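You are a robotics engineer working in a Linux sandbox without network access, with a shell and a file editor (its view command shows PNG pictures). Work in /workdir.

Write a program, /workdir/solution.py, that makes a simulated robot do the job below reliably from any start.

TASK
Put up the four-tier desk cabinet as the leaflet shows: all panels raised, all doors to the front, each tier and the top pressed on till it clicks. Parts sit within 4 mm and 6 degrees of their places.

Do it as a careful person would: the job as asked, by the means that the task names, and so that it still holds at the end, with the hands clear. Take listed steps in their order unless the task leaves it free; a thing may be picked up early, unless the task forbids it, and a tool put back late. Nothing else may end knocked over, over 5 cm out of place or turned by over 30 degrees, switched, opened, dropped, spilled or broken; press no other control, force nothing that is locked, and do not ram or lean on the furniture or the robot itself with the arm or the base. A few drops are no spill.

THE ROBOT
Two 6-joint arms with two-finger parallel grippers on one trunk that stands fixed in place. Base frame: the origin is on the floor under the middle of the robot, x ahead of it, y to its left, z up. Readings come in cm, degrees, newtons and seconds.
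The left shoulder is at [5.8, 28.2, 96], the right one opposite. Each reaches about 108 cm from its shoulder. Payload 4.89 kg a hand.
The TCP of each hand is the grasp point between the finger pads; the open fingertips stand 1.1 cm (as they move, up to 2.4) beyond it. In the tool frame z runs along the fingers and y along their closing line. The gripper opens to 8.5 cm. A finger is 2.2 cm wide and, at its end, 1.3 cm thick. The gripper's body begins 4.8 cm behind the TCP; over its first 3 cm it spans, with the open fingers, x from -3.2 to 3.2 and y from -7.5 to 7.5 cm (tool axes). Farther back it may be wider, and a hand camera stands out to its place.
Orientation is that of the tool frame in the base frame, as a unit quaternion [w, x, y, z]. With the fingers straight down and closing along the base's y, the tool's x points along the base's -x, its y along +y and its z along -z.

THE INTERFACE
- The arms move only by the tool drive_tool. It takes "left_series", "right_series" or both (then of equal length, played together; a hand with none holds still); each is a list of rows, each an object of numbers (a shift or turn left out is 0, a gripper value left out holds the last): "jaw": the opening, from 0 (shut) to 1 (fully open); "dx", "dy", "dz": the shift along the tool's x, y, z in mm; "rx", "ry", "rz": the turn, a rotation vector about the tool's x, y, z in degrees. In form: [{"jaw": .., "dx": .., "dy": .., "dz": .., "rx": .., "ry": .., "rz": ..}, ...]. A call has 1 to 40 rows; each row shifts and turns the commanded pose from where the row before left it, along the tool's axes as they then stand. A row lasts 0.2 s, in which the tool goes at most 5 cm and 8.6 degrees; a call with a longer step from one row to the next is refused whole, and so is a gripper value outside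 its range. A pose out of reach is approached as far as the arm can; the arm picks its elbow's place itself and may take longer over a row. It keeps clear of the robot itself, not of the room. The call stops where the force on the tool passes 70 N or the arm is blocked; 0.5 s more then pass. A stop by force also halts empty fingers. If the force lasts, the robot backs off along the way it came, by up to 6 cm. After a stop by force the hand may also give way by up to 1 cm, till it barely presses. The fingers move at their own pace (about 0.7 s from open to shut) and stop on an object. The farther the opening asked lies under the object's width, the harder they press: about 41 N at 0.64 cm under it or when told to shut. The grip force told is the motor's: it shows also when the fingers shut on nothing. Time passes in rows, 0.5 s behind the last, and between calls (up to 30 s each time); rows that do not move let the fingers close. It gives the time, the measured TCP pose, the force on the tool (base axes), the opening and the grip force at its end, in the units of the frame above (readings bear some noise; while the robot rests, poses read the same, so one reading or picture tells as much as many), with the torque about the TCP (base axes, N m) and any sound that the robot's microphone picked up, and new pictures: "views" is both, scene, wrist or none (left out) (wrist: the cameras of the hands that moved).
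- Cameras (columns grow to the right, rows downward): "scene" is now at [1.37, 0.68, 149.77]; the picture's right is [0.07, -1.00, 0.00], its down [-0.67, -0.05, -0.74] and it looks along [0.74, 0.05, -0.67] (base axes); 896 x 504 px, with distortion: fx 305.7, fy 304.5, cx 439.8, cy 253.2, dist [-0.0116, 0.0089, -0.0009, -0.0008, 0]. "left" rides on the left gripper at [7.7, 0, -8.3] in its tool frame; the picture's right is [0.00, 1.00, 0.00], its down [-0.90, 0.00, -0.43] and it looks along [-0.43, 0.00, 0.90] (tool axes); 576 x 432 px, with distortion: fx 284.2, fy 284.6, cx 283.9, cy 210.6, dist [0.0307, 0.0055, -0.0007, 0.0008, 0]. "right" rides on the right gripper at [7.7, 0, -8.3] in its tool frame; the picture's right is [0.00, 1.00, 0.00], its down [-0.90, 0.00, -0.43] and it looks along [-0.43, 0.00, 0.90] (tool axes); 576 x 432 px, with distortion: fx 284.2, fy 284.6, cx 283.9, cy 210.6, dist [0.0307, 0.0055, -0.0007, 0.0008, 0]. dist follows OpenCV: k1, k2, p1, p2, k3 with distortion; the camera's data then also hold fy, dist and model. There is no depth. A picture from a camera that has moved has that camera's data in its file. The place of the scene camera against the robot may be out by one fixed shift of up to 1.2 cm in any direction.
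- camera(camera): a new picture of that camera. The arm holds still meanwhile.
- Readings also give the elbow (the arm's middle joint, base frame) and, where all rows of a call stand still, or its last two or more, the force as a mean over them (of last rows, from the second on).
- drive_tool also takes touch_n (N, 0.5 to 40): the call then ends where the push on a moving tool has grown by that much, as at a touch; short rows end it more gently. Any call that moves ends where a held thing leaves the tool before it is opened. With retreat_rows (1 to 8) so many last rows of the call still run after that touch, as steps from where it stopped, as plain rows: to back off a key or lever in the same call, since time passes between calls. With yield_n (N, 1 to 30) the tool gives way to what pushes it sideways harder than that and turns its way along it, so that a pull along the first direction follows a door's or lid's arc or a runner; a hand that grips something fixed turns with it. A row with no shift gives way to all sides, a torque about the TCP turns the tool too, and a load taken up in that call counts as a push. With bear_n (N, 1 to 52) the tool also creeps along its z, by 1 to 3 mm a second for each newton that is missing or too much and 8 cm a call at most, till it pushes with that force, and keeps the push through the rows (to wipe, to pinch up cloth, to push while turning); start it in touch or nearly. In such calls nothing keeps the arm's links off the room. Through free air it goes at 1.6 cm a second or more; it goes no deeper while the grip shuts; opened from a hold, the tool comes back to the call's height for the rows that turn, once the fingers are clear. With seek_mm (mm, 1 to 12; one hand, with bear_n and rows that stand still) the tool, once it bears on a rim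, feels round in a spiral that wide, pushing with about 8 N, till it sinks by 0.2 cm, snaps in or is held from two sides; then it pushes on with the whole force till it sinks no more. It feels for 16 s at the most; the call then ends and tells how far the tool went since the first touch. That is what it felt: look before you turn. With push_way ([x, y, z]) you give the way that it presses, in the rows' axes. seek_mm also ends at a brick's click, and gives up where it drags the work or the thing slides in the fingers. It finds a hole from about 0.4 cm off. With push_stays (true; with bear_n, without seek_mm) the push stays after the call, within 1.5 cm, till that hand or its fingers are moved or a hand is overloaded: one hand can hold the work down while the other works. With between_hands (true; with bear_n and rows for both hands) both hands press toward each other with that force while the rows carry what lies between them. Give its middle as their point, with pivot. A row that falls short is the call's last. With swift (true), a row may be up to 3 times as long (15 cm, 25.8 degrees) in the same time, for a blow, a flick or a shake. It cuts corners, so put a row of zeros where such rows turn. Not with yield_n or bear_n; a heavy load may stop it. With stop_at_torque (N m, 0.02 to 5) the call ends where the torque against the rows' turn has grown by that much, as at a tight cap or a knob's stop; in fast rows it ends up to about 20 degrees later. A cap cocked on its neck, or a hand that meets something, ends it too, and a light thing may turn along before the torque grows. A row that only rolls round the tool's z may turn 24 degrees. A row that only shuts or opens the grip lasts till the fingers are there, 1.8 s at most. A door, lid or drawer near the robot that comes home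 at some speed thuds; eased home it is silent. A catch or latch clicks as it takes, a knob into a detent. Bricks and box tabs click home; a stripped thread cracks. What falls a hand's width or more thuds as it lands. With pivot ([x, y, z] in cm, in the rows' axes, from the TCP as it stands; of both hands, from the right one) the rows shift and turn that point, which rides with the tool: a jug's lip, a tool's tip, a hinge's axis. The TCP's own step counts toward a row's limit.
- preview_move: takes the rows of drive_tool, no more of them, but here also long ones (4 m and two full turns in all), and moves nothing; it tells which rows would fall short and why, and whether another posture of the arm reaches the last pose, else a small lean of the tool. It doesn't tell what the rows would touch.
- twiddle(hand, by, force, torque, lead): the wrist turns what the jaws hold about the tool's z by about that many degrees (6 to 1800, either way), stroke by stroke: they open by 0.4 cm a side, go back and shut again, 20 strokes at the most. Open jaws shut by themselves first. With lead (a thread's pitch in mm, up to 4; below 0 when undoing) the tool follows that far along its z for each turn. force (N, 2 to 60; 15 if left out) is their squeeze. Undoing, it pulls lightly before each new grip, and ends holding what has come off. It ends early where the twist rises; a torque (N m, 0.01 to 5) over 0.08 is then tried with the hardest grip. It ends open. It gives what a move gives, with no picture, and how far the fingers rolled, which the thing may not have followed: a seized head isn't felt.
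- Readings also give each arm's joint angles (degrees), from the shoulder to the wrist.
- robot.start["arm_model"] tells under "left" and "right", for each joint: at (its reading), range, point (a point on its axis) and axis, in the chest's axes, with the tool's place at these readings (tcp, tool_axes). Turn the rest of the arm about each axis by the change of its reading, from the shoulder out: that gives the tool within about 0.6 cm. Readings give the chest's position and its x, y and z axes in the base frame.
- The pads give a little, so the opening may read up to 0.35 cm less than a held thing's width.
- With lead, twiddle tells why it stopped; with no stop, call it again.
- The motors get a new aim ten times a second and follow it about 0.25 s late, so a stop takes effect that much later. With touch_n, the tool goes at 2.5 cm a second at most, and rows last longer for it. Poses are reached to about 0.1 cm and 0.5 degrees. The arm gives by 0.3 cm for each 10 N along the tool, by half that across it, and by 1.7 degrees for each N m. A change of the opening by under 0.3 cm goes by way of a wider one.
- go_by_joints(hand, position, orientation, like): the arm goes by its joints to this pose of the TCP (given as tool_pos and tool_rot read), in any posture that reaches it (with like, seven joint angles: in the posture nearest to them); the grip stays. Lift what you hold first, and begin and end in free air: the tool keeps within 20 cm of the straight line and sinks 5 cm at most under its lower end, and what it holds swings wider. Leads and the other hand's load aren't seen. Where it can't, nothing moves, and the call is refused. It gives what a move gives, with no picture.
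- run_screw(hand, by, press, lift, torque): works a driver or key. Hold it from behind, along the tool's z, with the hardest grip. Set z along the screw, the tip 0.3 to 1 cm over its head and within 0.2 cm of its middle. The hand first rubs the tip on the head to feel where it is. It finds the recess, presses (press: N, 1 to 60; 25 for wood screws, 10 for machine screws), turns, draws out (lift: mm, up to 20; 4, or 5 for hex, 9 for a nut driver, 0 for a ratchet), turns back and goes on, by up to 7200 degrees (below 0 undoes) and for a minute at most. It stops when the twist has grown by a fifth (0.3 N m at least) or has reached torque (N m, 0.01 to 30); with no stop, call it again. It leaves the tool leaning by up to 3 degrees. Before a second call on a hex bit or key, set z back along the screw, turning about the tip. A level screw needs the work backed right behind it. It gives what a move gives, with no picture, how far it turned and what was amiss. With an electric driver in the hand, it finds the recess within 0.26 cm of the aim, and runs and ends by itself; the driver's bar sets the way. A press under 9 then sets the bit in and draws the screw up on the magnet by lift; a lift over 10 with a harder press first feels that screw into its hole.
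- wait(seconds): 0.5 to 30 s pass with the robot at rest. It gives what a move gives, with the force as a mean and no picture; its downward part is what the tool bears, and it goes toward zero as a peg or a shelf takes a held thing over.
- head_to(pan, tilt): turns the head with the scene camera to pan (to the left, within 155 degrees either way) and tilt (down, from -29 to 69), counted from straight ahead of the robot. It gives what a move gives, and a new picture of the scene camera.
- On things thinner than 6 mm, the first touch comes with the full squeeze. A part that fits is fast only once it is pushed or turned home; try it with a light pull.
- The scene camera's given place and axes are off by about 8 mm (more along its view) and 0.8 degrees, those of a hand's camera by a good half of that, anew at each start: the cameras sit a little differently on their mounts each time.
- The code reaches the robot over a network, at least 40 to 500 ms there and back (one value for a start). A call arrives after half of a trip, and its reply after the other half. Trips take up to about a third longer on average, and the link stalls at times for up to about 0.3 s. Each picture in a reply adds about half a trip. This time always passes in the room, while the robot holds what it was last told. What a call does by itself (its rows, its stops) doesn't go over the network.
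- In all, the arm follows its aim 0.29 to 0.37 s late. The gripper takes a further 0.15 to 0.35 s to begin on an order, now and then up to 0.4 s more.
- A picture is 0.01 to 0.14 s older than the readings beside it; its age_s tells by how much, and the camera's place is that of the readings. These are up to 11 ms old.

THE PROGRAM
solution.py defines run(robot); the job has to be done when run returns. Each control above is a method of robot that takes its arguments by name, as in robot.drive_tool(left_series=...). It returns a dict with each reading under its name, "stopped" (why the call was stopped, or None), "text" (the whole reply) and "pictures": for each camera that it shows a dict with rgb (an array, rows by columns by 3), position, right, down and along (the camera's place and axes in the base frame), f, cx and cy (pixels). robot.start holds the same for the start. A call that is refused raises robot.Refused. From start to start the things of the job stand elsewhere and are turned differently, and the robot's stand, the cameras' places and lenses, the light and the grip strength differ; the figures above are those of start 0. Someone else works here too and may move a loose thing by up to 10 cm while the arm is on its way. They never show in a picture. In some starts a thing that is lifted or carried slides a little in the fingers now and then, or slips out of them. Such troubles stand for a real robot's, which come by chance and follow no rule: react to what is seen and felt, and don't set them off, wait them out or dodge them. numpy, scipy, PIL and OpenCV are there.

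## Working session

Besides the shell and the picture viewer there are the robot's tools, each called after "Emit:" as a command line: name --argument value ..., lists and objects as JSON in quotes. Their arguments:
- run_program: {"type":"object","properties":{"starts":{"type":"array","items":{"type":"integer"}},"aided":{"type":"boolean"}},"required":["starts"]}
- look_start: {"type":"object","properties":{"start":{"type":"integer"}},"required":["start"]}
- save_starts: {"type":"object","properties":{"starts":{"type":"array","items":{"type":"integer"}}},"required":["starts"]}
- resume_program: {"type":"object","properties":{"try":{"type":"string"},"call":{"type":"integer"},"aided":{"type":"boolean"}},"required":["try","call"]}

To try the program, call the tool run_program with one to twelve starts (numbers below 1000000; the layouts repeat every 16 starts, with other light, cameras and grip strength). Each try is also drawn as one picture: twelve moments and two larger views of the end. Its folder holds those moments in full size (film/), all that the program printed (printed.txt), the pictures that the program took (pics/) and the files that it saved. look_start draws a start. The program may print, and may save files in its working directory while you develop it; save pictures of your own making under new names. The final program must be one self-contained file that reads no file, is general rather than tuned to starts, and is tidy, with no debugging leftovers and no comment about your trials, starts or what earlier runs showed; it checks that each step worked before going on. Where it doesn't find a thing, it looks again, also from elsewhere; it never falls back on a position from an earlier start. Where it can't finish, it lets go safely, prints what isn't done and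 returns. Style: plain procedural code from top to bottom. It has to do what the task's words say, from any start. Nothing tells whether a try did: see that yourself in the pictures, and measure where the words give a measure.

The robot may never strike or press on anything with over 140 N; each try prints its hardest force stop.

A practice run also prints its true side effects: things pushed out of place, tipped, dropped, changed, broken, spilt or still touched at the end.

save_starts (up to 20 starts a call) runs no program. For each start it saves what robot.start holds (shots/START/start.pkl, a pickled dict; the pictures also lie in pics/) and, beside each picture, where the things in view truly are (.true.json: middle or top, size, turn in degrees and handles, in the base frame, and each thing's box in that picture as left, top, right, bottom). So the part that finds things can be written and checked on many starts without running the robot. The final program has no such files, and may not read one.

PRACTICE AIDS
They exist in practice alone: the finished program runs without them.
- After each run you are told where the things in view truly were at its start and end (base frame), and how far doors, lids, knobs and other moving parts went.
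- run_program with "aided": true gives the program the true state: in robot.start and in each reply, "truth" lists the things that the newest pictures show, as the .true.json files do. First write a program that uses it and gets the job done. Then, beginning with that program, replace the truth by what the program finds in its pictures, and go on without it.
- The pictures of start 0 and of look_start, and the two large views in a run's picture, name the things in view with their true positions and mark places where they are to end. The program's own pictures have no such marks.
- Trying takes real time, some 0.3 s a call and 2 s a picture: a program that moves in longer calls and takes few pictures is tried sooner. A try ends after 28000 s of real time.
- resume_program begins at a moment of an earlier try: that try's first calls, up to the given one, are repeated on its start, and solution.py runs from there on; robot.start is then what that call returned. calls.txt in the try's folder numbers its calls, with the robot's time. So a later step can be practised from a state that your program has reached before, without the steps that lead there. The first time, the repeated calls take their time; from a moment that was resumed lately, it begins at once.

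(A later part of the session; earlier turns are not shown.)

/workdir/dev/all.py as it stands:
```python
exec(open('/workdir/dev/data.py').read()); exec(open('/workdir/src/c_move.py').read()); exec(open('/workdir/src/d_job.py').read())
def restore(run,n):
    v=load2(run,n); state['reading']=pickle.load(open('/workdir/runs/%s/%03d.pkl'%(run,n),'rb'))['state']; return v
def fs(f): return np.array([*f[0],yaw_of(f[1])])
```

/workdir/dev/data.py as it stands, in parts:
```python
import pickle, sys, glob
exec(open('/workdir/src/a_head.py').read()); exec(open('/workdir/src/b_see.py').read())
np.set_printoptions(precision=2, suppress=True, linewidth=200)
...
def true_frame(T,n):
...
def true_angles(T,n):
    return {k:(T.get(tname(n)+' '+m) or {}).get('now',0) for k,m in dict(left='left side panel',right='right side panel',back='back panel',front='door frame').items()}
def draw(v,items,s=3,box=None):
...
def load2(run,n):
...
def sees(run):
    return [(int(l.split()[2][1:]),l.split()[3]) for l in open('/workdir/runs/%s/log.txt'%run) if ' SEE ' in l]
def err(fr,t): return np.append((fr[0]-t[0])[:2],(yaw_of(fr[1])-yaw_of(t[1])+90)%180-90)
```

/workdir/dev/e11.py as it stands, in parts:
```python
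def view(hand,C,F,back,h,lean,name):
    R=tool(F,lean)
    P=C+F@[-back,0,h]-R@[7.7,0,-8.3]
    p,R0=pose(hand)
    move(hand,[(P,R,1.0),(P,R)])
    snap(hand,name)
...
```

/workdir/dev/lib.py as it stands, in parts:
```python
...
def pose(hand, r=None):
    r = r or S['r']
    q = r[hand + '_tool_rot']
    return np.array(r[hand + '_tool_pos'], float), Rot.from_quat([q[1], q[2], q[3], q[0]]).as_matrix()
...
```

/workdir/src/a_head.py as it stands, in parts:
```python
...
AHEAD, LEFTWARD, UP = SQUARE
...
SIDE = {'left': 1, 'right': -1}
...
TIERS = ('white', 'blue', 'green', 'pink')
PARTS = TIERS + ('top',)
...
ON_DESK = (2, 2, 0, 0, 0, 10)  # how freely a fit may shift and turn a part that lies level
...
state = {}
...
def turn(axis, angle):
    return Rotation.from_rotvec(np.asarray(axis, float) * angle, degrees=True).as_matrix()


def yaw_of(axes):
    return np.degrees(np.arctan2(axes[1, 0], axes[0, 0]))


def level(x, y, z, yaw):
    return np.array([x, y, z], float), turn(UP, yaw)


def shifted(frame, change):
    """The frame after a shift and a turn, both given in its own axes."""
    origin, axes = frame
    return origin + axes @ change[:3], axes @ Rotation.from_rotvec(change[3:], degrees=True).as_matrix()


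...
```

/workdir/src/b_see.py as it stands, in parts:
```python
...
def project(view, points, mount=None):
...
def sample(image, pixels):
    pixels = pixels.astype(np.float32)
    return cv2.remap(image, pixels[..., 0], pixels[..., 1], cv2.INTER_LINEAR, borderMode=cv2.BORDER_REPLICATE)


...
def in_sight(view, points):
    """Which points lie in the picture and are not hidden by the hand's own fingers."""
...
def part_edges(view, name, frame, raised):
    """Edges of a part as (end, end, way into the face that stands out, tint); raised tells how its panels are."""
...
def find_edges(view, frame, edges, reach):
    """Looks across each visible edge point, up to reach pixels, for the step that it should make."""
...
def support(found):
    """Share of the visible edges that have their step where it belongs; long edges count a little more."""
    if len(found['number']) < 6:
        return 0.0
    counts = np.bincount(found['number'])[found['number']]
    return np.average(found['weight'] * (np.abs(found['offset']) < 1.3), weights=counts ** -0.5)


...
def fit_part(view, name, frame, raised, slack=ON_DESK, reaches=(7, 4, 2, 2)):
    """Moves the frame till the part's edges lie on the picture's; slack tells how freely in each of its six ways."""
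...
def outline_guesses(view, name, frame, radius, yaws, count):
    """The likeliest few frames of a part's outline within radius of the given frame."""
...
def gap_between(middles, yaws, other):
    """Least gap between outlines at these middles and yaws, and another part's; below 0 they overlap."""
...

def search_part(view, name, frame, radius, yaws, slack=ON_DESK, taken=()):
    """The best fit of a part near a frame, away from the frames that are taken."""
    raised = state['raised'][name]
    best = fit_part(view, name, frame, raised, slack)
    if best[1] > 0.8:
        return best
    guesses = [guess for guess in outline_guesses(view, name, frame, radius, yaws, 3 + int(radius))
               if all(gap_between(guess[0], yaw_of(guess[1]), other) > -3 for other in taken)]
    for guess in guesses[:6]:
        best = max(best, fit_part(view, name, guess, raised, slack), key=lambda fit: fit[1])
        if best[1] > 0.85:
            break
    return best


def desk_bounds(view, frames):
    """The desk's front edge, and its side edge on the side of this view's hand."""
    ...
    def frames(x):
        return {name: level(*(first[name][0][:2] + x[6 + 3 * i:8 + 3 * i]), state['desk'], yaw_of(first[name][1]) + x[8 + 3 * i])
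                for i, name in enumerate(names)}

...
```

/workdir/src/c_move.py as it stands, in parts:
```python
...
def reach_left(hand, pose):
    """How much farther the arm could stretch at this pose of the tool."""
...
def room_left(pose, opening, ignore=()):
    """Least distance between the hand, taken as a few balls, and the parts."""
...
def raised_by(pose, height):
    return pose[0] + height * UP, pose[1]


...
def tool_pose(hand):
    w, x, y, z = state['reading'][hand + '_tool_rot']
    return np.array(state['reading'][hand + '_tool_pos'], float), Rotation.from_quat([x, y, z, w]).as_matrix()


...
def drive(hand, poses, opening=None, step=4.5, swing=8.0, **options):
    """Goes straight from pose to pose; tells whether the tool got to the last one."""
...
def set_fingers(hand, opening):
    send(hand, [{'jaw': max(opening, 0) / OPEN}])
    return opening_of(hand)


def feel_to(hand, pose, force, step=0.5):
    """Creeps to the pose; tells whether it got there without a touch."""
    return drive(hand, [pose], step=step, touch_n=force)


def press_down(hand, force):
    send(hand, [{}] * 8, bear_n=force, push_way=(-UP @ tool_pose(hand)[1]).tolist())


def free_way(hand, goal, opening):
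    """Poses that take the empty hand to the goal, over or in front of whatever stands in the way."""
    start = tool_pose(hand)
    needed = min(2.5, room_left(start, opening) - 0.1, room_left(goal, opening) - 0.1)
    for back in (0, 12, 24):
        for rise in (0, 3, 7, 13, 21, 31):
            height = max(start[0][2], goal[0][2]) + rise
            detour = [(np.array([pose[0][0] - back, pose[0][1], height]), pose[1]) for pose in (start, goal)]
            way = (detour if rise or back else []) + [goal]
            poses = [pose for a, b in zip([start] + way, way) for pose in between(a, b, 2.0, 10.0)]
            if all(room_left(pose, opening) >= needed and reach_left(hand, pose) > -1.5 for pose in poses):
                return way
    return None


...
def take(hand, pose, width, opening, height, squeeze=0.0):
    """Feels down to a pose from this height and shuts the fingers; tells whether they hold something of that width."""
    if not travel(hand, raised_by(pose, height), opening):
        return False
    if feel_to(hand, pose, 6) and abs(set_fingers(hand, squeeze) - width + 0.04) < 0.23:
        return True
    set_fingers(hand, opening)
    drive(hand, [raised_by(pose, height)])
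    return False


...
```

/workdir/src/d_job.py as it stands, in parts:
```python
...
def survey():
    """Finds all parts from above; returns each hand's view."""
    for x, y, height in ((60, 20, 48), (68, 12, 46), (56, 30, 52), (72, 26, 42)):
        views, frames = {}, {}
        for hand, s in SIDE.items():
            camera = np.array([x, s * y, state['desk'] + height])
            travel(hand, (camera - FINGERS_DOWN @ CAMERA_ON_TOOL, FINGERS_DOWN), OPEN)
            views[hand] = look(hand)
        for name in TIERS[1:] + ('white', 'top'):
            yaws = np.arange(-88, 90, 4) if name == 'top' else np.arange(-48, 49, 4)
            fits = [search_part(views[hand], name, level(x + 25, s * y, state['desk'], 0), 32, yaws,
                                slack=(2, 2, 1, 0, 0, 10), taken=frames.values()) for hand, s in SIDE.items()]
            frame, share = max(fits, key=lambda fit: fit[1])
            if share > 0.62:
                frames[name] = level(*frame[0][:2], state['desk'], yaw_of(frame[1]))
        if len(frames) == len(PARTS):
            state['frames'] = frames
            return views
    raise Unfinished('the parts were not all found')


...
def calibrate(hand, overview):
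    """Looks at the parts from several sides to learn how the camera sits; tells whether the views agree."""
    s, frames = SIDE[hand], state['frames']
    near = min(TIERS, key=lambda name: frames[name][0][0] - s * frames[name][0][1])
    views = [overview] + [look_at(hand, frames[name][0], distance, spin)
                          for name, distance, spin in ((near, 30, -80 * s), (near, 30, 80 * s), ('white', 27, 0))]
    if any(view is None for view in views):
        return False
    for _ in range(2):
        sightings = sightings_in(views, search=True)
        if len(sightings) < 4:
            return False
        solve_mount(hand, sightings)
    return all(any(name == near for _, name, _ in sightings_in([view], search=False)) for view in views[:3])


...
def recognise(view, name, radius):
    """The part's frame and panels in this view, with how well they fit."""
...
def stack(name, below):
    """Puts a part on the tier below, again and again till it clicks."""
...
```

```bash
cd /workdir && python - <<'E'
import re
def sub(p,old,new,n=1):
    s=open(p).read(); assert s.count(old)==n,(p,old,s.count(old)); open(p,'w').write(s.replace(old,new))
B,C,D='src/b_see.py','src/c_move.py','src/d_job.py'
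sub(B,'''def search_part(view, name, frame, radius, yaws, slack=ON_DESK, taken=()):
    """The best fit of a part near a frame, away from the frames that are taken."""
    raised = state['raised'][name]
    best = fit_part(view, name, frame, raised, slack)
    if best[1] > 0.8:
        return best
    guesses = [guess for guess in outline_guesses(view, name, frame, radius, yaws, 3 + int(radius))
               if all(gap_between(guess[0], yaw_of(guess[1]), other) > -3 for other in taken)]
    for guess in guesses[:6]:
        best = max(best, fit_part(view, name, guess, raised, slack), key=lambda fit: fit[1])
        if best[1] > 0.85:
            break
    return best
''','''def search_part(view, name, frame, radius, yaws, slack=ON_DESK, taken=()):
    """The best fit of a part near a frame, away from the frames that are taken; a doubtful panel is tried both ways."""
    believed = state['raised'][name]
    shapes = [{panel: doubt if up is None else up for panel, up in believed.items()}
              for doubt in ((True, False) if None in believed.values() else (True,))]
    fits = [fit_part(view, name, frame, shapes[0], slack)]
    if fits[0][1] < 0.8:
        guesses = [guess for guess in outline_guesses(view, name, frame, radius, yaws, 3 + int(radius))
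                   if all(gap_between(guess[0], yaw_of(guess[1]), other) > -3 for other in taken)]
        nearby = [shifted(frame, np.array([du, dv, 0, 0, 0, 0])) for du, dv in ((0, 0), (1.2, 0), (-1.2, 0), (0, 1.2), (0, -1.2))]
        for guess, shape in product(guesses[:6] + nearby, shapes):
            fits.append(fit_part(view, name, guess, shape, slack))
            if fits[-1][1] > 0.85:
                break
    return max(fits, key=lambda fit: fit[1])
''')
sub(C,'''    needed = min(2.5, room_left(start, opening) - 0.1, room_left(goal, opening) - 0.1)
    for back in (0, 12, 24):
''','''    room = min(2.5, room_left(start, opening) - 0.1, room_left(goal, opening) - 0.1)
    reach = min(0.5, reach_left(hand, start) - 0.2, reach_left(hand, goal) - 0.2)
    for back in (0, 5, 12, 24):
''')
sub(C,'''room_left(pose, opening) >= needed and reach_left(hand, pose) > -1.5 for''','''room_left(pose, opening) >= room and reach_left(hand, pose) >= reach for''')
sub(C,'''def press_down(hand, force):''','''def settle(hand, pose):
    """Takes out the small error with which a move ends."""
    for _ in range(3):
        if np.linalg.norm(tool_pose(hand)[0] - pose[0]) > 0.15:
            drive(hand, [pose])


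def press_down(hand, force):''')
sub(C,'''    if feel_to(hand, pose, 6) and abs(set_fingers(hand, squeeze) - width + 0.04) < 0.23:
        return True
''','''    if feel_to(hand, pose, 6):
        settle(hand, pose)
        if abs(set_fingers(hand, squeeze) - width + 0.04) < 0.23:
            return True
''')
sub(D,'''            return False
        touched = not feel_to''','''            return False
        settle(hand, raised_by(pose, 1.1))
        touched = not feel_to''')
E
cat > dev/t22.py <<'E'
"""stress: recognise with perturbed believed frames. usage: t22.py seed amount runs..."""
exec(open('/workdir/dev/all.py').read())
import time
rng=np.random.default_rng(int(sys.argv[1])); amount=float(sys.argv[2]); n=bad=low=0; t0=time.time(); shares=[]
for run in sys.argv[3:]:
  for r in sorted(glob.glob('/workdir/runs/'+run)):
    r=r.split('/')[-1]
    for k,name in sees(r):
        if r=='018_start8' and k>372: continue
        try: v=load2(r,k)
        except Exception as e: continue
        t=true_frame(v['truth'],name)
        if t is None: continue
        ang=true_angles(v['truth'],name); f=state['frames'][name]
        d=rng.uniform(-1,1,3)*[amount,amount,2.5*amount]
        state['frames'][name]=level(t[0][0]+d[0],t[0][1]+d[1],f[0][2],yaw_of(t[1])+d[2])
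        bel=''.join({True:'U',False:'f',None:'?'}[x] for x in state['raised'][name].values())
        fit,st,sh=recognise(v,name,12); e=err(fit,t); n+=1
        s=''.join({True:'U',False:'f',None:'?'}[x] for x in st.values())
        wrong=name!='top' and any(c!=('U' if a>85 else 'f' if a<5 else '?') for c,a in zip(s,ang.values()))
        if max(abs(e[:2]))>.25 or abs(e[2])>1 or wrong or sh<.62:
            bad+=1; print(r,k,name,bel,'->',s,'%.2f'%sh,e,[round(a) for a in ang.values()],d,flush=True)
        else: shares.append(sh)
print(n,'bad',bad,'time',round(time.time()-t0),np.percentile(shares,[0,1,5,25,50]))
E
(OMP_NUM_THREADS=1 python dev/t22.py 0 1.6 '016*' '017*' > /tmp/a.txt 2>&1 & OMP_NUM_THREADS=1 python dev/t22.py 1 1.6 '018*' > /tmp/b.txt 2>&1; wait); cat /tmp/a.txt /tmp/b.txt
```

```text
016_start0 57 white f?ff -> f?ff 0.51 [-0.01 -1.22 -0.14] [0, 90, 0, 0] [ 1.14 -1.49  1.84]
016_start0 162 white UUUU -> ?UUU 0.63 [ 0.05 -0.7   0.3 ] [90, 90, 90, 90] [ 1.25 -0.87  0.99]
016_start0 164 blue UUUU -> U?UU 0.61 [ 0.02 -1.02  0.01] [90, 90, 90, 90] [-1.33  1.06  2.3 ]
016_start0 243 green UUU? -> UU?? 0.70 [ 1.01 -0.04 -0.07] [90, 90, 90, 90] [-0.96  1.41 -1.08]
016_start0 309 pink UU?f -> UU?f 0.64 [ 2.04  0.02 -0.04] [90, 90, 90, 0] [ 1.38 -1.23  1.83]
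016_start12 56 white ?fff -> ?fff 0.54 [-0.06  0.64  0.15] [90, 0, 0, 0] [ 1.24 -0.88 -3.  ]
016_start12 155 blue UU?f -> UU?f 0.61 [ 2.07 -0.03  0.08] [90, 90, 90, 0] [ 1.42 -1.19  2.92]
016_start12 172 blue UUUU -> UU?U 0.56 [-0.56 -0.    0.03] [90, 90, 90, 90] [-0.61 -0.74  2.9 ]
016_start12 233 green UU?f -> UU?f 0.54 [ 2.01 -0.01 -0.04] [90, 90, 90, 0] [1.47 1.36 1.99]
016_start2 57 white f?ff -> fUff 0.51 [-1.43 -0.07 -0.24] [0, 90, 0, 0] [-1.01  1.48  2.41]
016_start2 98 white UUUU -> U?UU 0.58 [-0.06  0.66 -0.11] [90, 90, 90, 90] [ 1.58  0.9  -0.12]
016_start2 162 white UUUU -> UU?U 0.57 [-0.95 -0.08 -0.31] [90, 90, 90, 90] [0.65 1.03 3.85]
016_start2 313 pink UU?f -> UU?f 0.51 [-1.81 -0.07  0.03] [90, 90, 90, 0] [-1.19  0.72 -1.76]
016_start2 361 green UUUU -> ?UUU 0.55 [-0.04 -0.86 -0.02] [90, 90, 90, 90] [ 1.42 -0.96  0.1 ]
016_start4 114 white UUUU -> UU?U 0.49 [-0.82 -0.02 -0.07] [90, 90, 90, 90] [-0.86  0.8   1.15]
016_start4 179 white UUUU -> UU?? 0.65 [ 0.77 -0.03 -0.22] [90, 90, 90, 90] [ 1.32  1.03 -2.57]
016_start4 255 blue UUUU -> UU?? 0.61 [ 1.1  -0.01  0.42] [90, 90, 90, 90] [1.55 1.08 2.23]
016_start4 276 pink ffff -> ffff 0.72 [ 0.26  0.02 -0.25] [0, 0, 0, 0] [ 0.09 -0.88  2.22]
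016_start4 340 pink UUUU -> UU?? 0.71 [ 2.28 -0.06  0.  ] [90, 90, 90, 90] [-0.97  1.51  1.37]
016_start7 96 white UUUU -> U?UU 0.51 [0.02 0.63 0.19] [90, 90, 90, 90] [-1.38  0.87  2.57]
016_start7 104 white UUUU -> ?UUU 0.52 [ 0.05 -0.69  0.01] [90, 90, 90, 90] [-0.33 -0.66 -1.78]
016_start7 185 white UUUU -> UU?U 0.62 [ 1.8   0.06 -0.02] [90, 90, 90, 90] [1.51 1.27 3.69]
016_start7 245 green UU?f -> UU?f 0.52 [-1.63 -0.04 -0.04] [90, 90, 90, 0] [-1.14 -1.56 -0.53]
016_start7 345 pink UUUU -> UU?U 0.58 [-0.79  0.04 -0.01] [90, 90, 90, 90] [-0.75  1.16 -1.83]
016_start7 375 pink UUUU -> U?UU 0.56 [-0.02  0.7  -0.  ] [90, 90, 90, 90] [-1.21 -1.36  0.27]
016_start9 83 white UU?f -> U?Uf 0.61 [-0.13  0.65 -0.15] [90, 90, 90, 0] [-1.58  0.71  1.41]
016_start9 96 white UUU? -> U?U? 0.66 [-0.1   0.67  0.05] [90, 90, 90, 90] [0.5  0.6  0.69]
016_start9 160 blue UUU? -> UU?? 0.69 [ 1.01  0.01 -0.06] [90, 90, 90, 90] [ 0.8  -1.08  1.51]
016_start9 193 blue UUUU -> UU?U 0.55 [-0.93  0.   -0.21] [90, 90, 90, 90] [-1.01 -0.83  1.86]
016_start9 263 green UU?f -> UU?f 0.74 [ 0.04 -0.    0.02] [90, 90, 90, 0] [ 1.12  1.24 -3.4 ]
016_start9 384 pink UUUU -> UU?U 0.54 [-0.79 -0.02  0.21] [90, 90, 90, 90] [-1.11 -0.88 -0.37]
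017_start3 95 white UUU? -> UU?? 0.70 [1.7  0.05 0.07] [90, 90, 90, 90] [ 1.42  0.97 -3.02]
017_start3 155 blue UU?f -> UU?f 0.60 [-1.74  0.04  0.11] [90, 90, 90, 0] [-1.02  0.9  -1.83]
017_start3 170 white UUUU -> UUUU 0.46 [-1.53  0.01  0.05] [90, 90, 90, 90] [-1.49  1.56  2.54]
017_start3 239 green UUU? -> UU?? 0.71 [ 1.06 -0.03 -0.08] [90, 90, 90, 90] [ 1.57  1.34 -1.68]
017_start3 243 green UUUU -> UU?? 0.68 [ 1.01 -0.02 -0.03] [90, 90, 90, 90] [ 0.88 -0.97 -1.63]
017_start7 94 white UUU? -> UUU? 0.45 [-1.29 -0.03 -0.14] [90, 90, 90, 90] [-0.92 -1.18 -3.  ]
017_start7 104 white UUUU -> U?U? 0.67 [0.03 0.69 0.05] [90, 90, 90, 90] [ 1.27 -0.88 -3.74]
017_start7 154 blue UU?f -> UU?f 0.62 [2.05 0.06 0.2 ] [90, 90, 90, 0] [ 1.3   0.81 -0.04]
017_start7 169 white UUUU -> ?UUU 0.53 [ 0.03 -0.57  0.21] [90, 90, 90, 90] [ 0.86 -0.55  2.85]
017_start7 348 pink UUUU -> UU?U 0.60 [-0.72  0.06 -0.02] [90, 90, 90, 90] [-0.67  1.49  1.16]
307 bad 41 time 197 [0.68 0.71 0.74 0.82 0.86]
018_start10 44 white ffff -> ffff 0.43 [-0.05 -1.18  0.13] [0, 0, 0, 0] [-1.51  0.81  0.31]
018_start10 79 white ?Uff -> UUff 0.53 [-1.3   0.11  0.12] [90, 90, 0, 0] [-0.95 -0.76  2.  ]
018_start10 105 white UUU? -> UUU? 0.78 [0.03 0.1  0.05] [90, 90, 90, 90] [1.48 0.72 0.33]
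018_start10 107 white UUUU -> UU?U 0.76 [-0.01  0.11 -0.03] [90, 90, 90, 90] [-0.71 -1.09  3.76]
018_start10 171 white UUUU -> UU?U 0.51 [-0.96  0.16  0.04] [90, 90, 90, 90] [-1.13  1.02  1.47]
018_start10 204 white UUUU -> UU?? 0.67 [0.96 0.12 0.19] [90, 90, 90, 90] [ 1.16  1.2  -0.22]
018_start11 56 white ?fff -> ?fff 0.49 [-0.1   0.63  0.18] [90, 0, 0, 0] [1.51 0.88 2.33]
018_start11 170 white UUUU -> UU?U 0.52 [-1.31 -0.09  0.4 ] [90, 90, 90, 90] [-0.96  1.56  2.07]
018_start11 230 green UU?f -> UU?f 0.65 [ 0.54 -0.04 -0.02] [90, 90, 90, 0] [ 1.3  -1.55 -1.57]
018_start11 330 pink UUUU -> UU?U 0.56 [-0.59 -0.13 -0.07] [90, 90, 90, 90] [-1.49 -1.    1.4 ]
018_start13 70 white ?Uff -> U?ff 0.58 [-0.14  0.74 -0.09] [90, 90, 0, 0] [ 0.32 -0.77 -1.89]
018_start13 92 white UUUf -> UU?f 0.62 [ 1.72 -0.08 -0.01] [90, 90, 0, 0] [ 0.48  0.34 -3.73]
018_start13 109 white UUUf -> UU?f 0.71 [ 1.45 -0.04  0.19] [90, 90, 0, 0] [ 1.04 -1.4  -3.26]
018_start13 139 white UUU? -> UU?? 0.61 [-1.72  0.07  0.04] [90, 90, 90, 90] [ 1.37  0.39 -3.07]
018_start13 149 white UUUU -> ?UUU 0.78 [-0.08  0.01 -0.17] [90, 90, 90, 90] [ 0.42  0.37 -3.74]
018_start13 151 blue ffff -> ffff 0.43 [-0.04 -1.07 -0.14] [0, 0, 0, 0] [0.98 0.92 3.32]
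018_start13 274 green UU?f -> UU?f 0.51 [-1.42 -0.11  0.2 ] [90, 90, 90, 0] [-1.39 -1.43 -2.31]
018_start13 357 pink UU?f -> UU?f 0.50 [-1.8  -0.03 -0.09] [90, 90, 90, 0] [-0.97 -0.82 -0.05]
018_start14 70 white ?Uff -> UUff 0.62 [0.49 0.08 0.09] [90, 90, 0, 0] [ 0.61  1.07 -1.14]
018_start14 83 white UU?f -> U?Uf 0.62 [-0.06  0.75 -0.21] [90, 90, 90, 0] [1.42 1.   3.84]
018_start14 98 white UUUU -> U?UU 0.46 [-0.06  0.74 -0.01] [90, 90, 90, 90] [ 0.36 -0.8  -3.2 ]
018_start14 160 blue UUU? -> UU?? 0.71 [-1.15  0.03  0.01] [90, 90, 90, 90] [-0.91 -0.57  0.33]
018_start14 162 white UUUU -> UUUU 0.50 [-1.26  0.06 -0.14] [90, 90, 90, 90] [-0.32 -0.48  3.79]
018_start15 57 white f?ff -> fUff 0.53 [-1.5   0.01  0.04] [0, 90, 0, 0] [-1.54 -0.68  2.25]
018_start15 70 white ?Uff -> UUff 0.55 [-1.48 -0.03  0.04] [90, 90, 0, 0] [-1.54 -1.07 -1.51]
018_start15 98 white UUUU -> UUU? 0.59 [ 1.28 -0.03 -0.02] [90, 90, 90, 90] [ 1.37  1.2  -2.92]
018_start15 147 blue UU?f -> U?Uf 0.69 [-0.03 -1.    0.04] [90, 90, 90, 0] [-0.41 -0.55  1.74]
018_start15 162 white UUUU -> ??UU 0.68 [-0.14  0.6  -0.11] [90, 90, 90, 90] [ 1.24  0.75 -0.74]
018_start5 43 white ffff -> ffff 0.50 [-0.07 -1.22  0.07] [0, 0, 0, 0] [ 1.26 -0.73  3.89]
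018_start5 95 white UUU? -> UUU? 0.46 [-1.2  -0.02 -0.1 ] [90, 90, 90, 90] [-0.84 -1.49  2.16]
018_start5 97 white UUUU -> UUU? 0.54 [ 1.76 -0.03  0.02] [90, 90, 90, 90] [ 1.44 -0.88 -2.7 ]
018_start6 36 white ffff -> ffff 0.45 [-0.07  1.29  0.03] [0, 0, 0, 0] [ 1.58  1.46 -3.33]
018_start6 57 white f?ff -> fUff 0.55 [-1.3  -0.02 -0.  ] [0, 90, 0, 0] [-1.49 -1.46  2.95]
018_start6 70 white ?Uff -> ??ff 0.64 [0.07 1.2  0.31] [90, 90, 0, 0] [-0.53 -0.58  2.35]
018_start6 98 white UUUU -> UUUU 0.47 [-1.33 -0.02  0.11] [90, 90, 90, 90] [-1.36  1.19  2.95]
018_start6 106 white UUUU -> ?UUU 0.60 [ 0.12 -0.71  0.09] [90, 90, 90, 90] [-0.13  0.6   2.9 ]
018_start6 327 pink UUU? -> UU?? 0.73 [ 1.17  0.01 -0.09] [90, 90, 90, 90] [ 1.47  0.97 -0.3 ]
018_start6 351 pink UUUU -> UU?U 0.57 [-0.76  0.06  0.04] [90, 90, 90, 90] [ 0.87 -1.25  3.57]
018_start8 69 white U?ff -> UUff 0.49 [-1.38  0.    0.04] [90, 90, 0, 0] [-1.26  0.75 -1.27]
018_start8 78 white UUff -> UUff 0.53 [-1.38 -0.    0.05] [90, 90, 0, 0] [-1.48 -1.17  2.45]
018_start8 123 white UUUU -> UU?U 0.56 [ 0.58 -0.   -0.03] [90, 90, 90, 90] [ 0.82  1.35 -0.68]
018_start8 249 green UU?f -> UU?f 0.50 [-1.72  0.01 -0.12] [90, 90, 90, 0] [-1.48  0.86 -2.08]
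018_start8 350 pink UUUU -> UU?U 0.55 [-0.71  0.02 -0.01] [90, 90, 90, 90] [ 1.46 -0.98 -1.47]
304 bad 43 time 196 [0.63 0.71 0.73 0.82 0.86]
```

```bash
cd /workdir && cat > dev/sub.py <<'E'
def sub(p,old,new,n=1):
    s=open(p).read(); assert s.count(old)==n,(p,old,s.count(old)); open(p,'w').write(s.replace(old,new))
def swap(p,name,new):
    s=open(p).read(); i=s.index('def %s('%name); j=s.find('\n\n\n',i); j=len(s.rstrip()) if j<0 else j
    open(p,'w').write(s[:i]+new.strip('\n')+s[j:])
A,B,C,D=['/workdir/src/'+f for f in ('a_head.py','b_see.py','c_move.py','d_job.py')]
E
python - <<'E'
exec(open('/workdir/dev/sub.py').read())
swap(B,'search_part','''
def best_of(fits):
    return max(fits, key=lambda fit: fit[1])


def scan_part(view, name, frame, raised, slack):
    """The best fit on the lines through the frame along its two level axes, where like edges may be mixed up."""
    for axis in np.eye(6)[[0, 1, 0]]:
        edges = part_edges(view, name, frame, raised)
        trials = [shifted(frame, shift * axis) for shift in np.arange(-3, 3.1, 0.2)]
        frame = max(trials, key=lambda trial: support(find_edges(view, trial, edges, 2)))
        frame, share = fit_part(view, name, frame, raised, slack, (3, 2))
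    return frame, share


def search_part(view, name, frame, radius, yaws, slack=ON_DESK, taken=()):
    """The best fit of a part near a frame, away from the frames that are taken; a doubtful panel is tried both ways."""
    believed = state['raised'][name]
    shapes = [{panel: doubt if up is None else up for panel, up in believed.items()}
              for doubt in ((True, False) if None in believed.values() else (True,))]
    fits = [fit_part(view, name, frame, shapes[0], slack)]
    if fits[0][1] < 0.8:
        guesses = [guess for guess in outline_guesses(view, name, frame, radius, yaws, 3 + int(radius))
                   if all(gap_between(guess[0], yaw_of(guess[1]), other) > -3 for other in taken)]
        for guess, shape in product(guesses[:6], shapes):
            if best_of(fits)[1] < 0.85:
                fits.append(fit_part(view, name, guess, shape, slack))
        fits += [scan_part(view, name, best_of(fits)[0], shape, slack) for shape in shapes]
    return best_of(fits)
''')
sub(D,"frame, share = max(fits, key=lambda fit: fit[1])","frame, share = best_of(fits)")
E
(OMP_NUM_THREADS=1 python dev/t22.py 0 1.6 '016*' '017*' > /tmp/a.txt 2>&1 & OMP_NUM_THREADS=1 python dev/t22.py 1 1.6 '018*' > /tmp/b.txt 2>&1; wait); cat /tmp/a.txt /tmp/b.txt
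```

```text
016_start0 309 pink UU?f -> UU?f 0.54 [ 2.77  0.01 -0.04] [90, 90, 90, 0] [ 1.38 -1.23  1.83]
016_start2 70 white ?Uff -> UUff 0.46 [ 6.75 -0.14 -0.03] [90, 90, 0, 0] [-0.06  1.    0.82]
016_start2 83 white UU?f -> U??f 0.51 [ 7.31 -0.13  0.02] [90, 90, 90, 0] [ 0.5   1.32 -3.48]
016_start4 276 pink ffff -> ffff 0.72 [ 0.26  0.02 -0.25] [0, 0, 0, 0] [ 0.09 -0.88  2.22]
016_start7 96 white UUUU -> U?U? 0.30 [  2.49   0.19 -89.99] [90, 90, 90, 90] [-1.38  0.87  2.57]
016_start7 185 white UUUU -> U?UU 0.34 [  2.66   2.43 -89.26] [90, 90, 90, 90] [1.51 1.27 3.69]
016_start9 263 green UU?f -> ???f 0.52 [ 7.9  -0.09 -0.  ] [90, 90, 90, 0] [ 1.12  1.24 -3.4 ]
017_start3 82 white UU?f -> UU?f 0.85 [-0.04 -0.02  0.03] [90, 90, 90, 0] [1.46 0.69 3.3 ]
017_start3 95 white UUU? -> ?UU? 0.44 [  2.65  -2.39 -89.76] [90, 90, 90, 90] [ 1.42  0.97 -3.02]
017_start3 155 blue UU?f -> ???f 0.50 [ 7.84 -0.11 -0.22] [90, 90, 90, 0] [-1.02  0.9  -1.83]
017_start3 170 white UUUU -> U?U? 0.34 [  2.52  -0.28 -89.74] [90, 90, 90, 90] [-1.49  1.56  2.54]
017_start3 310 pink UU?f -> ???f 0.51 [7.86 0.04 0.12] [90, 90, 90, 0] [-0.83 -0.73 -0.99]
017_start7 94 white UUU? -> ?UU? 0.32 [ 2.49 -0.45 89.94] [90, 90, 90, 90] [-0.92 -1.18 -3.  ]
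307 bad 13 time 358 [0.68 0.7  0.74 0.81 0.86]
018_start10 105 white UUU? -> U??U 0.43 [  4.11   2.86 -89.64] [90, 90, 90, 90] [1.48 0.72 0.33]
018_start10 107 white UUUU -> ?U?? 0.33 [ 3.01 -2.64 86.84] [90, 90, 90, 90] [-0.71 -1.09  3.76]
018_start10 273 green UU?f -> ???f 0.46 [7.9  0.05 0.04] [90, 90, 90, 0] [-1.52  0.56  3.35]
018_start11 170 white UUUU -> ?UUU 0.24 [  2.22   0.2  -84.43] [90, 90, 90, 90] [-0.96  1.56  2.07]
018_start13 274 green UU?f -> ???f 0.38 [6.65 0.01 0.21] [90, 90, 90, 0] [-1.39 -1.43 -2.31]
018_start14 70 white ?Uff -> UUff 0.43 [4.75 0.11 0.04] [90, 90, 0, 0] [ 0.61  1.07 -1.14]
018_start14 83 white UU?f -> UUUf 0.32 [ 0.82 -0.26 89.82] [90, 90, 90, 0] [1.42 1.   3.84]
018_start15 98 white UUUU -> UUUU 0.28 [ 2.15 -0.54 88.58] [90, 90, 90, 90] [ 1.37  1.2  -2.92]
018_start5 155 blue UU?f -> ???f 0.45 [ 6.19  0.04 -0.26] [90, 90, 90, 0] [-0.22 -1.59 -2.3 ]
018_start6 96 white UUU? -> UUU? 0.79 [0.09 0.   0.18] [90, 90, 90, 90] [-0.65 -0.36 -2.66]
018_start6 106 white UUUU -> ?UUU 0.60 [ 0.12 -0.72  0.09] [90, 90, 90, 90] [-0.13  0.6   2.9 ]
018_start6 231 green UU?f -> ??ff 0.45 [7.99 0.06 0.01] [90, 90, 90, 0] [ 1.03 -0.84  2.41]
018_start8 115 white UUUU -> UUU? 0.66 [0.01 0.04 0.55] [90, 90, 90, 90] [0.83 0.66 3.08]
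018_start8 123 white UUUU -> ?UUU 0.27 [ 2.62 -2.44 89.81] [90, 90, 90, 90] [ 0.82  1.35 -0.68]
304 bad 14 time 352 [0.63 0.71 0.74 0.82 0.86]
```

```bash
cd /workdir && python - <<'E'
exec(open('/workdir/dev/sub.py').read())
swap(B,'outline_guesses','''
def level_slopes(view, tint, middle, span):
    """How steeply the tint grows along x and y, over a level square round the middle."""
    plane = middle + np.stack(np.meshgrid(span, span, [0], indexing='ij'), -1)[:, :, 0]
    pixels = project(view, plane)
    layer = sample(cv2.GaussianBlur(view['layers'][tint], (0, 0), 1.0), pixels)
    slopes = np.gradient(cv2.GaussianBlur(layer, (0, 0), 0.8))
    return np.stack(slopes, -1) * (in_sight(view, plane) / sample(view['glow'], pixels))[..., None]


def likely_frames(view, name, frame, raised, radius, yaws, count):
    """The few frames within radius of the given one at which the part's edges roughly lie on steps."""
    steps = np.arange(-radius, radius + 0.1, 0.4)
    span = np.arange(-radius - 14, radius + 14.1, 0.2)
    maps, scores = {}, np.zeros((len(yaws), len(steps), len(steps)), np.float32)
    for score, yaw in zip(scores, yaws):
        axes = turn(UP, yaw)
        for a, b, inward, tint in part_edges(view, name, (frame[0], axes), raised):
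            key = round(a[2], 1), tint
            if key not in maps:
                maps[key] = level_slopes(view, tint, frame[0] + a[2] * UP, span).astype(np.float32)
            way = (axes @ (-(a + b) if inward[2] > 0.9 else inward))[:2]
            rise = cv2.dilate(np.clip(maps[key] @ np.float32(way / np.linalg.norm(way) / 0.04), 0, 1), np.ones((3, 3)))
            length = np.linalg.norm(b - a)
            cells = np.round((np.linspace(a, b, 3 + int(length / 2))[1:-1] @ axes.T + 14)[:, :2] / 0.2).astype(int)
            score += sum(rise[i::2, j::2][:len(steps), :len(steps)] for i, j in cells) * np.sqrt(length) / len(cells)
    guesses = []
    for _ in range(count):
        k, i, j = np.unravel_index(scores.argmax(), scores.shape)
        guesses.append((frame[0] + [steps[i], steps[j], 0], turn(UP, yaws[k])))
        scores[:, max(i - 3, 0):i + 4, max(j - 3, 0):j + 4] = 0
    return guesses
'''.replace('def level_slopes','def outline_guesses_new_placeholder(): pass\ndef level_slopes')) if False else None
E
cat > dev/t23.py <<'E'
"""rank of the true pose among coarse guesses: old outline vs. full model"""
exec(open('/workdir/dev/all.py').read())
import time
G=float(sys.argv[1]); TH=float(sys.argv[2]); DIL=int(sys.argv[3])
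def level_slopes(view, tint, middle, span):
    plane = middle + np.stack(np.meshgrid(span, span, [0], indexing='ij'), -1)[:, :, 0]
    pixels = project(view, plane)
    slopes = np.gradient(cv2.GaussianBlur(sample(view['layers'][tint], pixels), (0, 0), G))
    return np.stack(slopes, -1) * (in_sight(view, plane) / sample(view['glow'], pixels))[..., None]
def likely_frames(view, name, frame, raised, radius, yaws, count):
    steps = np.arange(-radius, radius + 0.1, 0.4)
    span = np.arange(-radius - 14, radius + 14.1, 0.2)
    maps, scores = {}, np.zeros((len(yaws), len(steps), len(steps)), np.float32)
    for score, yaw in zip(scores, yaws):
        axes = turn(UP, yaw)
        for a, b, inward, tint in part_edges(view, name, (frame[0], axes), raised):
            key = round(a[2]*2)/2, tint
            if key not in maps:
                maps[key] = level_slopes(view, tint, frame[0] + key[0] * UP, span).astype(np.float32)
            way = (axes @ (-(a + b) if inward[2] > 0.9 else inward))[:2]
            way = way/np.linalg.norm(way)/TH
            rise = cv2.dilate(np.clip(maps[key][...,0]*np.float32(way[0])+maps[key][...,1]*np.float32(way[1]), 0, 1), np.ones((DIL, DIL)))
            length = np.linalg.norm(b - a)
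            cells = np.round((np.linspace(a, b, 3 + int(length / 2))[1:-1] @ axes.T + 14)[:, :2] / 0.2).astype(int)
            score += sum(rise[i::2, j::2][:len(steps), :len(steps)] for i, j in cells) * np.sqrt(length) / len(cells)
    guesses = []
    for _ in range(count):
        k, i, j = np.unravel_index(scores.argmax(), scores.shape)
        guesses.append((frame[0] + [steps[i], steps[j], 0], turn(UP, yaws[k])))
        scores[:, max(i - 2, 0):i + 3, max(j - 2, 0):j + 3] = 0
    return guesses
rng=np.random.default_rng(0); R={}; T=[0,0]
for r in sorted(glob.glob('/workdir/runs/01[78]*')):
    r=r.split('/')[-1]
    for k,name in sees(r):
        if rng.random()>0.3 or r=='018_start8' and k>372: continue
        v=load2(r,k); t=true_frame(v['truth'],name)
        if t is None: continue
        ang=true_angles(v['truth'],name); up={p:a>45 for p,a in ang.items()} if name!='top' else {}
        d=rng.uniform(-1,1,3)*[7,7,15]; f=level(t[0][0]+d[0],t[0][1]+d[1],state['frames'][name][0][2],yaw_of(t[1])+d[2])
        yaws=yaw_of(f[1])+np.arange(-88,89,4); out=[]
        for i,fn in enumerate((lambda:outline_guesses(v,name,f,12,yaws,15),lambda:likely_frames(v,name,f,up,12,yaws,15))):
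            t0=time.time(); g=fn(); T[i]+=time.time()-t0
            ok=[np.abs(err(x,t)[:2]).max()<.6 and abs(err(x,t)[2])<4.5 for x in g]; out.append(ok.index(True) if any(ok) else 99)
        R.setdefault(('white' if name=='white' else 'top' if name=='top' else 'col',sum(up.values())),[]).append(out)
for k in sorted(R): a=np.array(R[k]); print(k,len(a),'old: first %d, top6 %d'%((a[:,0]==0).sum(),(a[:,0]<6).sum()),' new: first %d, top6 %d'%((a[:,1]==0).sum(),(a[:,1]<6).sum()))
print(T)
E
(OMP_NUM_THREADS=1 python dev/t23.py 0.7 0.04 3 > /tmp/a.txt 2>&1 & OMP_NUM_THREADS=1 python dev/t23.py 0.5 0.08 3 > /tmp/b.txt 2>&1; wait); cat /tmp/a.txt /tmp/b.txt
```

```text
('col', 0) 21 old: first 21, top6 21  new: first 21, top6 21
('col', 1) 10 old: first 9, top6 9  new: first 10, top6 10
('col', 2) 7 old: first 7, top6 7  new: first 7, top6 7
('col', 3) 9 old: first 1, top6 1  new: first 9, top6 9
('col', 4) 26 old: first 14, top6 14  new: first 26, top6 26
('top', 0) 7 old: first 4, top6 4  new: first 7, top6 7
('white', 0) 4 old: first 3, top6 3  new: first 4, top6 4
('white', 1) 4 old: first 0, top6 0  new: first 4, top6 4
('white', 2) 6 old: first 2, top6 2  new: first 6, top6 6
('white', 3) 4 old: first 2, top6 2  new: first 4, top6 4
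('white', 4) 12 old: first 1, top6 1  new: first 12, top6 12
[11.2364821434021, 81.43513369560242]
('col', 0) 21 old: first 21, top6 21  new: first 21, top6 21
('col', 1) 10 old: first 9, top6 9  new: first 10, top6 10
('col', 2) 7 old: first 7, top6 7  new: first 7, top6 7
('col', 3) 9 old: first 1, top6 1  new: first 9, top6 9
('col', 4) 26 old: first 14, top6 14  new: first 26, top6 26
('top', 0) 7 old: first 4, top6 4  new: first 7, top6 7
('white', 0) 4 old: first 3, top6 3  new: first 4, top6 4
('white', 1) 4 old: first 0, top6 0  new: first 4, top6 4
('white', 2) 6 old: first 2, top6 2  new: first 6, top6 6
('white', 3) 4 old: first 2, top6 2  new: first 4, top6 4
('white', 4) 12 old: first 1, top6 1  new: first 12, top6 12
[11.21896505355835, 81.11822032928467]
```

```bash
cd /workdir && python - <<'E'
exec(open('/workdir/dev/sub.py').read())
swap(B,'outline_guesses','''
def level_slopes(view, tint, middle, span):
    """How steeply the tint grows along x and along y, over a level square round the middle."""
    plane = middle + np.stack(np.meshgrid(span, span, [0], indexing='ij'), -1)[:, :, 0]
    pixels = project(view, plane)
    gain = in_sight(view, plane) / sample(view['glow'], pixels)
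    return [slope * gain for slope in np.gradient(cv2.GaussianBlur(sample(view['layers'][tint], pixels), (0, 0), 0.7))]


def likely_frames(view, name, frame, raised, radius, yaws):
    """The few frames within radius of the given one at which the part's edges roughly lie on steps."""
    steps = np.arange(-radius, radius + 0.1, 0.4)
    span = np.arange(-radius - 14, radius + 14.1, 0.2)
    slopes, scores = {}, np.zeros((len(yaws), len(steps), len(steps)), np.float32)
    for score, yaw in zip(scores, yaws):
        axes = turn(UP, yaw)
        for a, b, inward, tint in part_edges(view, name, (frame[0], axes), raised):
            height, length = round(2 * a[2]) / 2, np.linalg.norm(b - a)
            if (height, tint) not in slopes:
                slopes[height, tint] = level_slopes(view, tint, frame[0] + height * UP, span)
            way = axes @ (-(a + b) if inward is UP else inward)
            way = np.float32(way[:2] / np.linalg.norm(way[:2]))
            rise = np.clip((way[0] * slopes[height, tint][0] + way[1] * slopes[height, tint][1]) / 0.05, 0, 1)
            rise = cv2.dilate(rise, np.ones((3, 3)))
            cells = np.round((np.linspace(a, b, 3 + int(length / 2))[1:-1] @ axes.T + 14)[:, :2] / 0.2).astype(int)
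            score += sum(rise[i::2, j::2][:len(steps), :len(steps)] for i, j in cells) * np.sqrt(length) / len(cells)
    guesses = []
    for _ in range(3 + int(radius)):
        k, i, j = np.unravel_index(scores.argmax(), scores.shape)
        guesses.append((frame[0] + [steps[i], steps[j], 0], turn(UP, yaws[k])))
        scores[:, max(i - 3, 0):i + 4, max(j - 3, 0):j + 4] = 0
    return guesses
''')
swap(B,'scan_part','@@'); sub(B,'@@\n\n\n','')
swap(B,'search_part','''
def search_part(view, name, frame, radius, yaws, slack=ON_DESK, taken=()):
    """The best fit of a part near a frame, away from the frames that are taken; a doubtful panel is tried both ways."""
    believed = state['raised'][name]
    fits = []
    for doubt in (True, False) if None in believed.values() else (True,):
        raised = {panel: doubt if up is None else up for panel, up in believed.items()}
        fits.append(fit_part(view, name, frame, raised, slack))
        if best_of(fits)[1] < 0.8:
            guesses = [guess for guess in likely_frames(view, name, frame, raised, radius, yaws)
                       if all(gap_between(guess[0], yaw_of(guess[1]), other) > -3 for other in taken)]
            fits += [fit_part(view, name, guess, raised, slack, reaches)
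                     for guess in guesses[:3] for reaches in ((7, 4, 2, 2), (4, 3, 2, 2))]
    return best_of(fits)
''')
E
(OMP_NUM_THREADS=1 python dev/t22.py 0 1.6 '016*' '017*' > /tmp/a.txt 2>&1 & OMP_NUM_THREADS=1 python dev/t22.py 1 7 '018*' > /tmp/b.txt 2>&1; wait); cat /tmp/a.txt /tmp/b.txt
```

```text
016_start4 276 pink ffff -> ffff 0.72 [ 0.26  0.02 -0.25] [0, 0, 0, 0] [ 0.09 -0.88  2.22]
307 bad 1 time 257 [0.68 0.71 0.75 0.81 0.86]
304 bad 0 time 283 [0.63 0.71 0.73 0.81 0.86]
```

```bash
cd /workdir && cat > dev/t24.py <<'E'
"""survey on saved pictures"""
exec(open('/workdir/dev/all.py').read())
import time
for run in sorted(sum((glob.glob('/workdir/runs/'+a) for a in sys.argv[1:]),[])):
    ks=sorted(glob.glob(run+'/[0-9]*.pkl'))[:2]
    views=[load2(run.split('/')[-1],int(k[-7:-4])) for k in ks]; views={v['hand']:v for v in views}
    T={**views['left']['truth'],**views['right']['truth']}; frames={}; out=[]; t0=time.time()
    for name in TIERS[1:] + ('white', 'top'):
        yaws = np.arange(-88, 90, 4) if name == 'top' else np.arange(-48, 49, 4)
        fits = [search_part(views[hand], name, level(85, s * 20, 74, 0), 32, yaws, slack=(2, 2, 1, 0, 0, 10), taken=frames.values()) for hand, s in SIDE.items()]
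        frames[name]=best_of(fits)[0]; t=true_frame(T,name)
        out+=[name[0]]+['%.2f%s'%(sh,' ' if np.abs(err(f,t)[:2]).max()<1.5 else 'x') for f,sh in fits]
    print(run.split('/')[-1].ljust(12),*out,round(time.time()-t0),flush=True)
E
sed -e "s/^        bel=/        if name!='top':\n            p=list(PANELS)[rng.integers(4)]\n            if ang[p]<5 and (p in('left','right') or ang['left']>85 and ang['right']>85) or ang[p]>85 and (p in ('back','front') or ang['back']<5 and ang['front']<5): state['raised'][name][p]=ang[p]<5\n        bel=/" dev/t22.py > dev/t25.py
(OMP_NUM_THREADS=1 python dev/t24.py '016*' '017*' '018*' > /tmp/a.txt 2>&1 & OMP_NUM_THREADS=1 python dev/t25.py 2 3 '018*' > /tmp/b.txt 2>&1; wait); cat /tmp/a.txt /tmp/b.txt
```

```text
016_start0   b 1.00  0.49x g 0.69x 0.88  p 0.91  0.49x w 0.94  0.94  t 0.23x 0.96  12
016_start12  b 0.93  0.98  g 0.59x 0.87  p 0.92  0.48x w 0.97  0.95  t 0.44x 0.92  12
016_start2   b 0.99  0.49x g 0.64x 0.89  p 0.88  0.49x w 0.93  0.96  t 0.17x 0.93  13
016_start4   b 0.98  0.42x g 0.54x 0.71  p 0.85  0.42x w 0.91  0.88  t 0.49x 0.79  13
016_start7   b 0.97  0.49x g 0.56x 0.89  p 0.94  0.49x w 0.98  0.96  t 0.54x 0.94  12
016_start9   b 0.98  0.51x g 0.52x 0.88  p 0.88  0.51x w 0.93  0.97  t 0.54x 0.97  12
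017_start3   b 0.99  0.51x g 0.66x 0.90  p 0.92  0.47x w 0.95  0.97  t 0.64x 0.87  13
017_start7   b 0.97  0.49x g 0.56x 0.89  p 0.94  0.49x w 0.98  0.96  t 0.54x 0.94  14
018_start10  b 0.97  0.48x g 0.51x 0.83  p 0.88  0.48x w 0.93  0.96  t 0.61x 0.97  12
018_start11  b 1.00  0.50x g 0.62x 0.84  p 0.91  0.50x w 0.98  0.97  t 0.59x 0.95  13
018_start13  b 0.98  0.50x g 0.58x 0.83  p 0.96  0.50x w 0.95  0.97  t 0.53x 0.96  13
018_start14  b 0.98  0.53x g 0.63x 0.97  p 0.92  0.53x w 0.92  1.00  t 0.51x 0.91  12
018_start15  b 1.00  0.48x g 0.73x 0.86  p 0.83  0.48x w 0.96  0.97  t 0.63x 0.93  12
018_start5   b 0.99  0.44x g 0.59x 0.89  p 0.91  0.43x w 0.95  0.91  t 0.45x 0.82  13
018_start6   b 0.99  0.48x g 0.68x 0.78  p 0.84  0.48x w 0.88  0.95  t 0.63x 0.87  12
018_start8   b 0.96  0.47x g 0.54x 0.88  p 0.81  0.47x w 0.92  0.96  t 0.26x 0.88  13
018_start13 92 white UfUf -> UUUf 0.64 [ 0.45 -0.06  0.18] [90, 90, 0, 0] [-0.05 -2.58 -2.83]
018_start13 113 white UUUU -> UUUf 0.61 [ 0.47 -0.03  0.24] [90, 90, 0, 0] [ 0.79 -0.08  6.79]
018_start15 365 top  ->  0.76 [-0.67 -0.07 -0.35] [0, 0, 0, 0] [ 0.28  0.77 -4.25]
018_start5 379 top  ->  0.70 [-0.59 -0.04  0.41] [0, 0, 0, 0] [ 1.25  1.1  -5.13]
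304 bad 4 time 368 [0.63 0.71 0.73 0.81 0.86]
```

```bash
cd /workdir && grep -h "SEE.*top" runs/018_*/log.txt | awk '$7>100 || $6>100' | cut -c1-100; cat > dev/t26.py <<'E'
"""share of each model at each true part in the survey views"""
exec(open('/workdir/dev/all.py').read())
for run in sys.argv[1:]:
    ks=sorted(glob.glob('/workdir/runs/'+run+'/[0-9]*.pkl'))[:2]
    views=[load2(run,int(k[-7:-4])) for k in ks]; T={**views[0]['truth'],**views[1]['truth']}
    print(run)
    for name in PARTS:
        row=[]
        for part in PARTS:
            t=true_frame(T,part)
            row.append(' '.join('%.2f'%search_part(v,name,t,2.4,yaw_of(t[1])+np.array([-3,0,3]),slack=(2,2,1,0,0,10))[1] for v in views))
        print('  model %-6s'%name,' | '.join(row))
    ims=[draw(v,[(n,search_part(v,n,true_frame(T,n),2.4,yaw_of(true_frame(T,n)[1])+np.array([0]),slack=(2,2,1,0,0,10))[0],state['raised'][n]) for n in ('green',)],1.5) for v in views]
    cv2.imwrite('/workdir/pics/s_%s.png'%run,np.hstack(ims))
cv2.imwrite('/workdir/pics/m1.png',np.vstack([cv2.imread('/workdir/pics/s_%s.png'%r) for r in sys.argv[1:3]]))
E
python dev/t26.py 016_start4 018_start15 018_start6
```

```text
016_start4
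  model white  0.91 0.88 | 0.98 0.90 | 0.51 0.73 | 0.90 0.88 | 0.50 0.41
  model blue   0.44 0.42 | 0.98 0.90 | 0.09 0.26 | 0.53 0.52 | 0.12 0.10
  model green  0.44 0.42 | 0.51 0.53 | 0.54 0.71 | 0.54 0.62 | 0.12 0.10
  model pink   0.44 0.42 | 0.68 0.62 | 0.42 0.58 | 0.85 0.86 | 0.13 0.10
  model top    0.69 0.69 | 0.88 0.76 | 0.19 0.65 | 0.75 0.53 | 0.47 0.79
018_start15
  model white  0.96 0.97 | 1.00 0.72 | 0.91 0.86 | 0.92 0.94 | 0.55 0.49
  model blue   0.50 0.48 | 1.00 0.95 | 0.45 0.42 | 0.70 0.59 | 0.14 0.09
  model green  0.49 0.48 | 0.53 0.48 | 0.93 0.86 | 0.62 0.60 | 0.14 0.09
  model pink   0.49 0.48 | 0.74 0.66 | 0.59 0.66 | 0.83 0.88 | 0.16 0.17
  model top    0.76 0.73 | 0.90 0.59 | 0.45 0.78 | 0.83 0.64 | 0.62 0.93
018_start6
  model white  0.88 0.95 | 0.99 0.94 | 0.95 0.80 | 0.94 0.94 | 0.51 0.49
  model blue   0.45 0.48 | 0.99 0.91 | 0.56 0.34 | 0.59 0.50 | 0.20 0.09
  model green  0.43 0.48 | 0.52 0.47 | 0.94 0.78 | 0.61 0.50 | 0.29 0.19
  model pink   0.42 0.48 | 0.75 0.58 | 0.77 0.65 | 0.84 0.83 | 0.31 0.18
  model top    0.66 0.71 | 0.91 0.44 | 0.61 0.79 | 0.80 0.67 | 0.85 0.87
```

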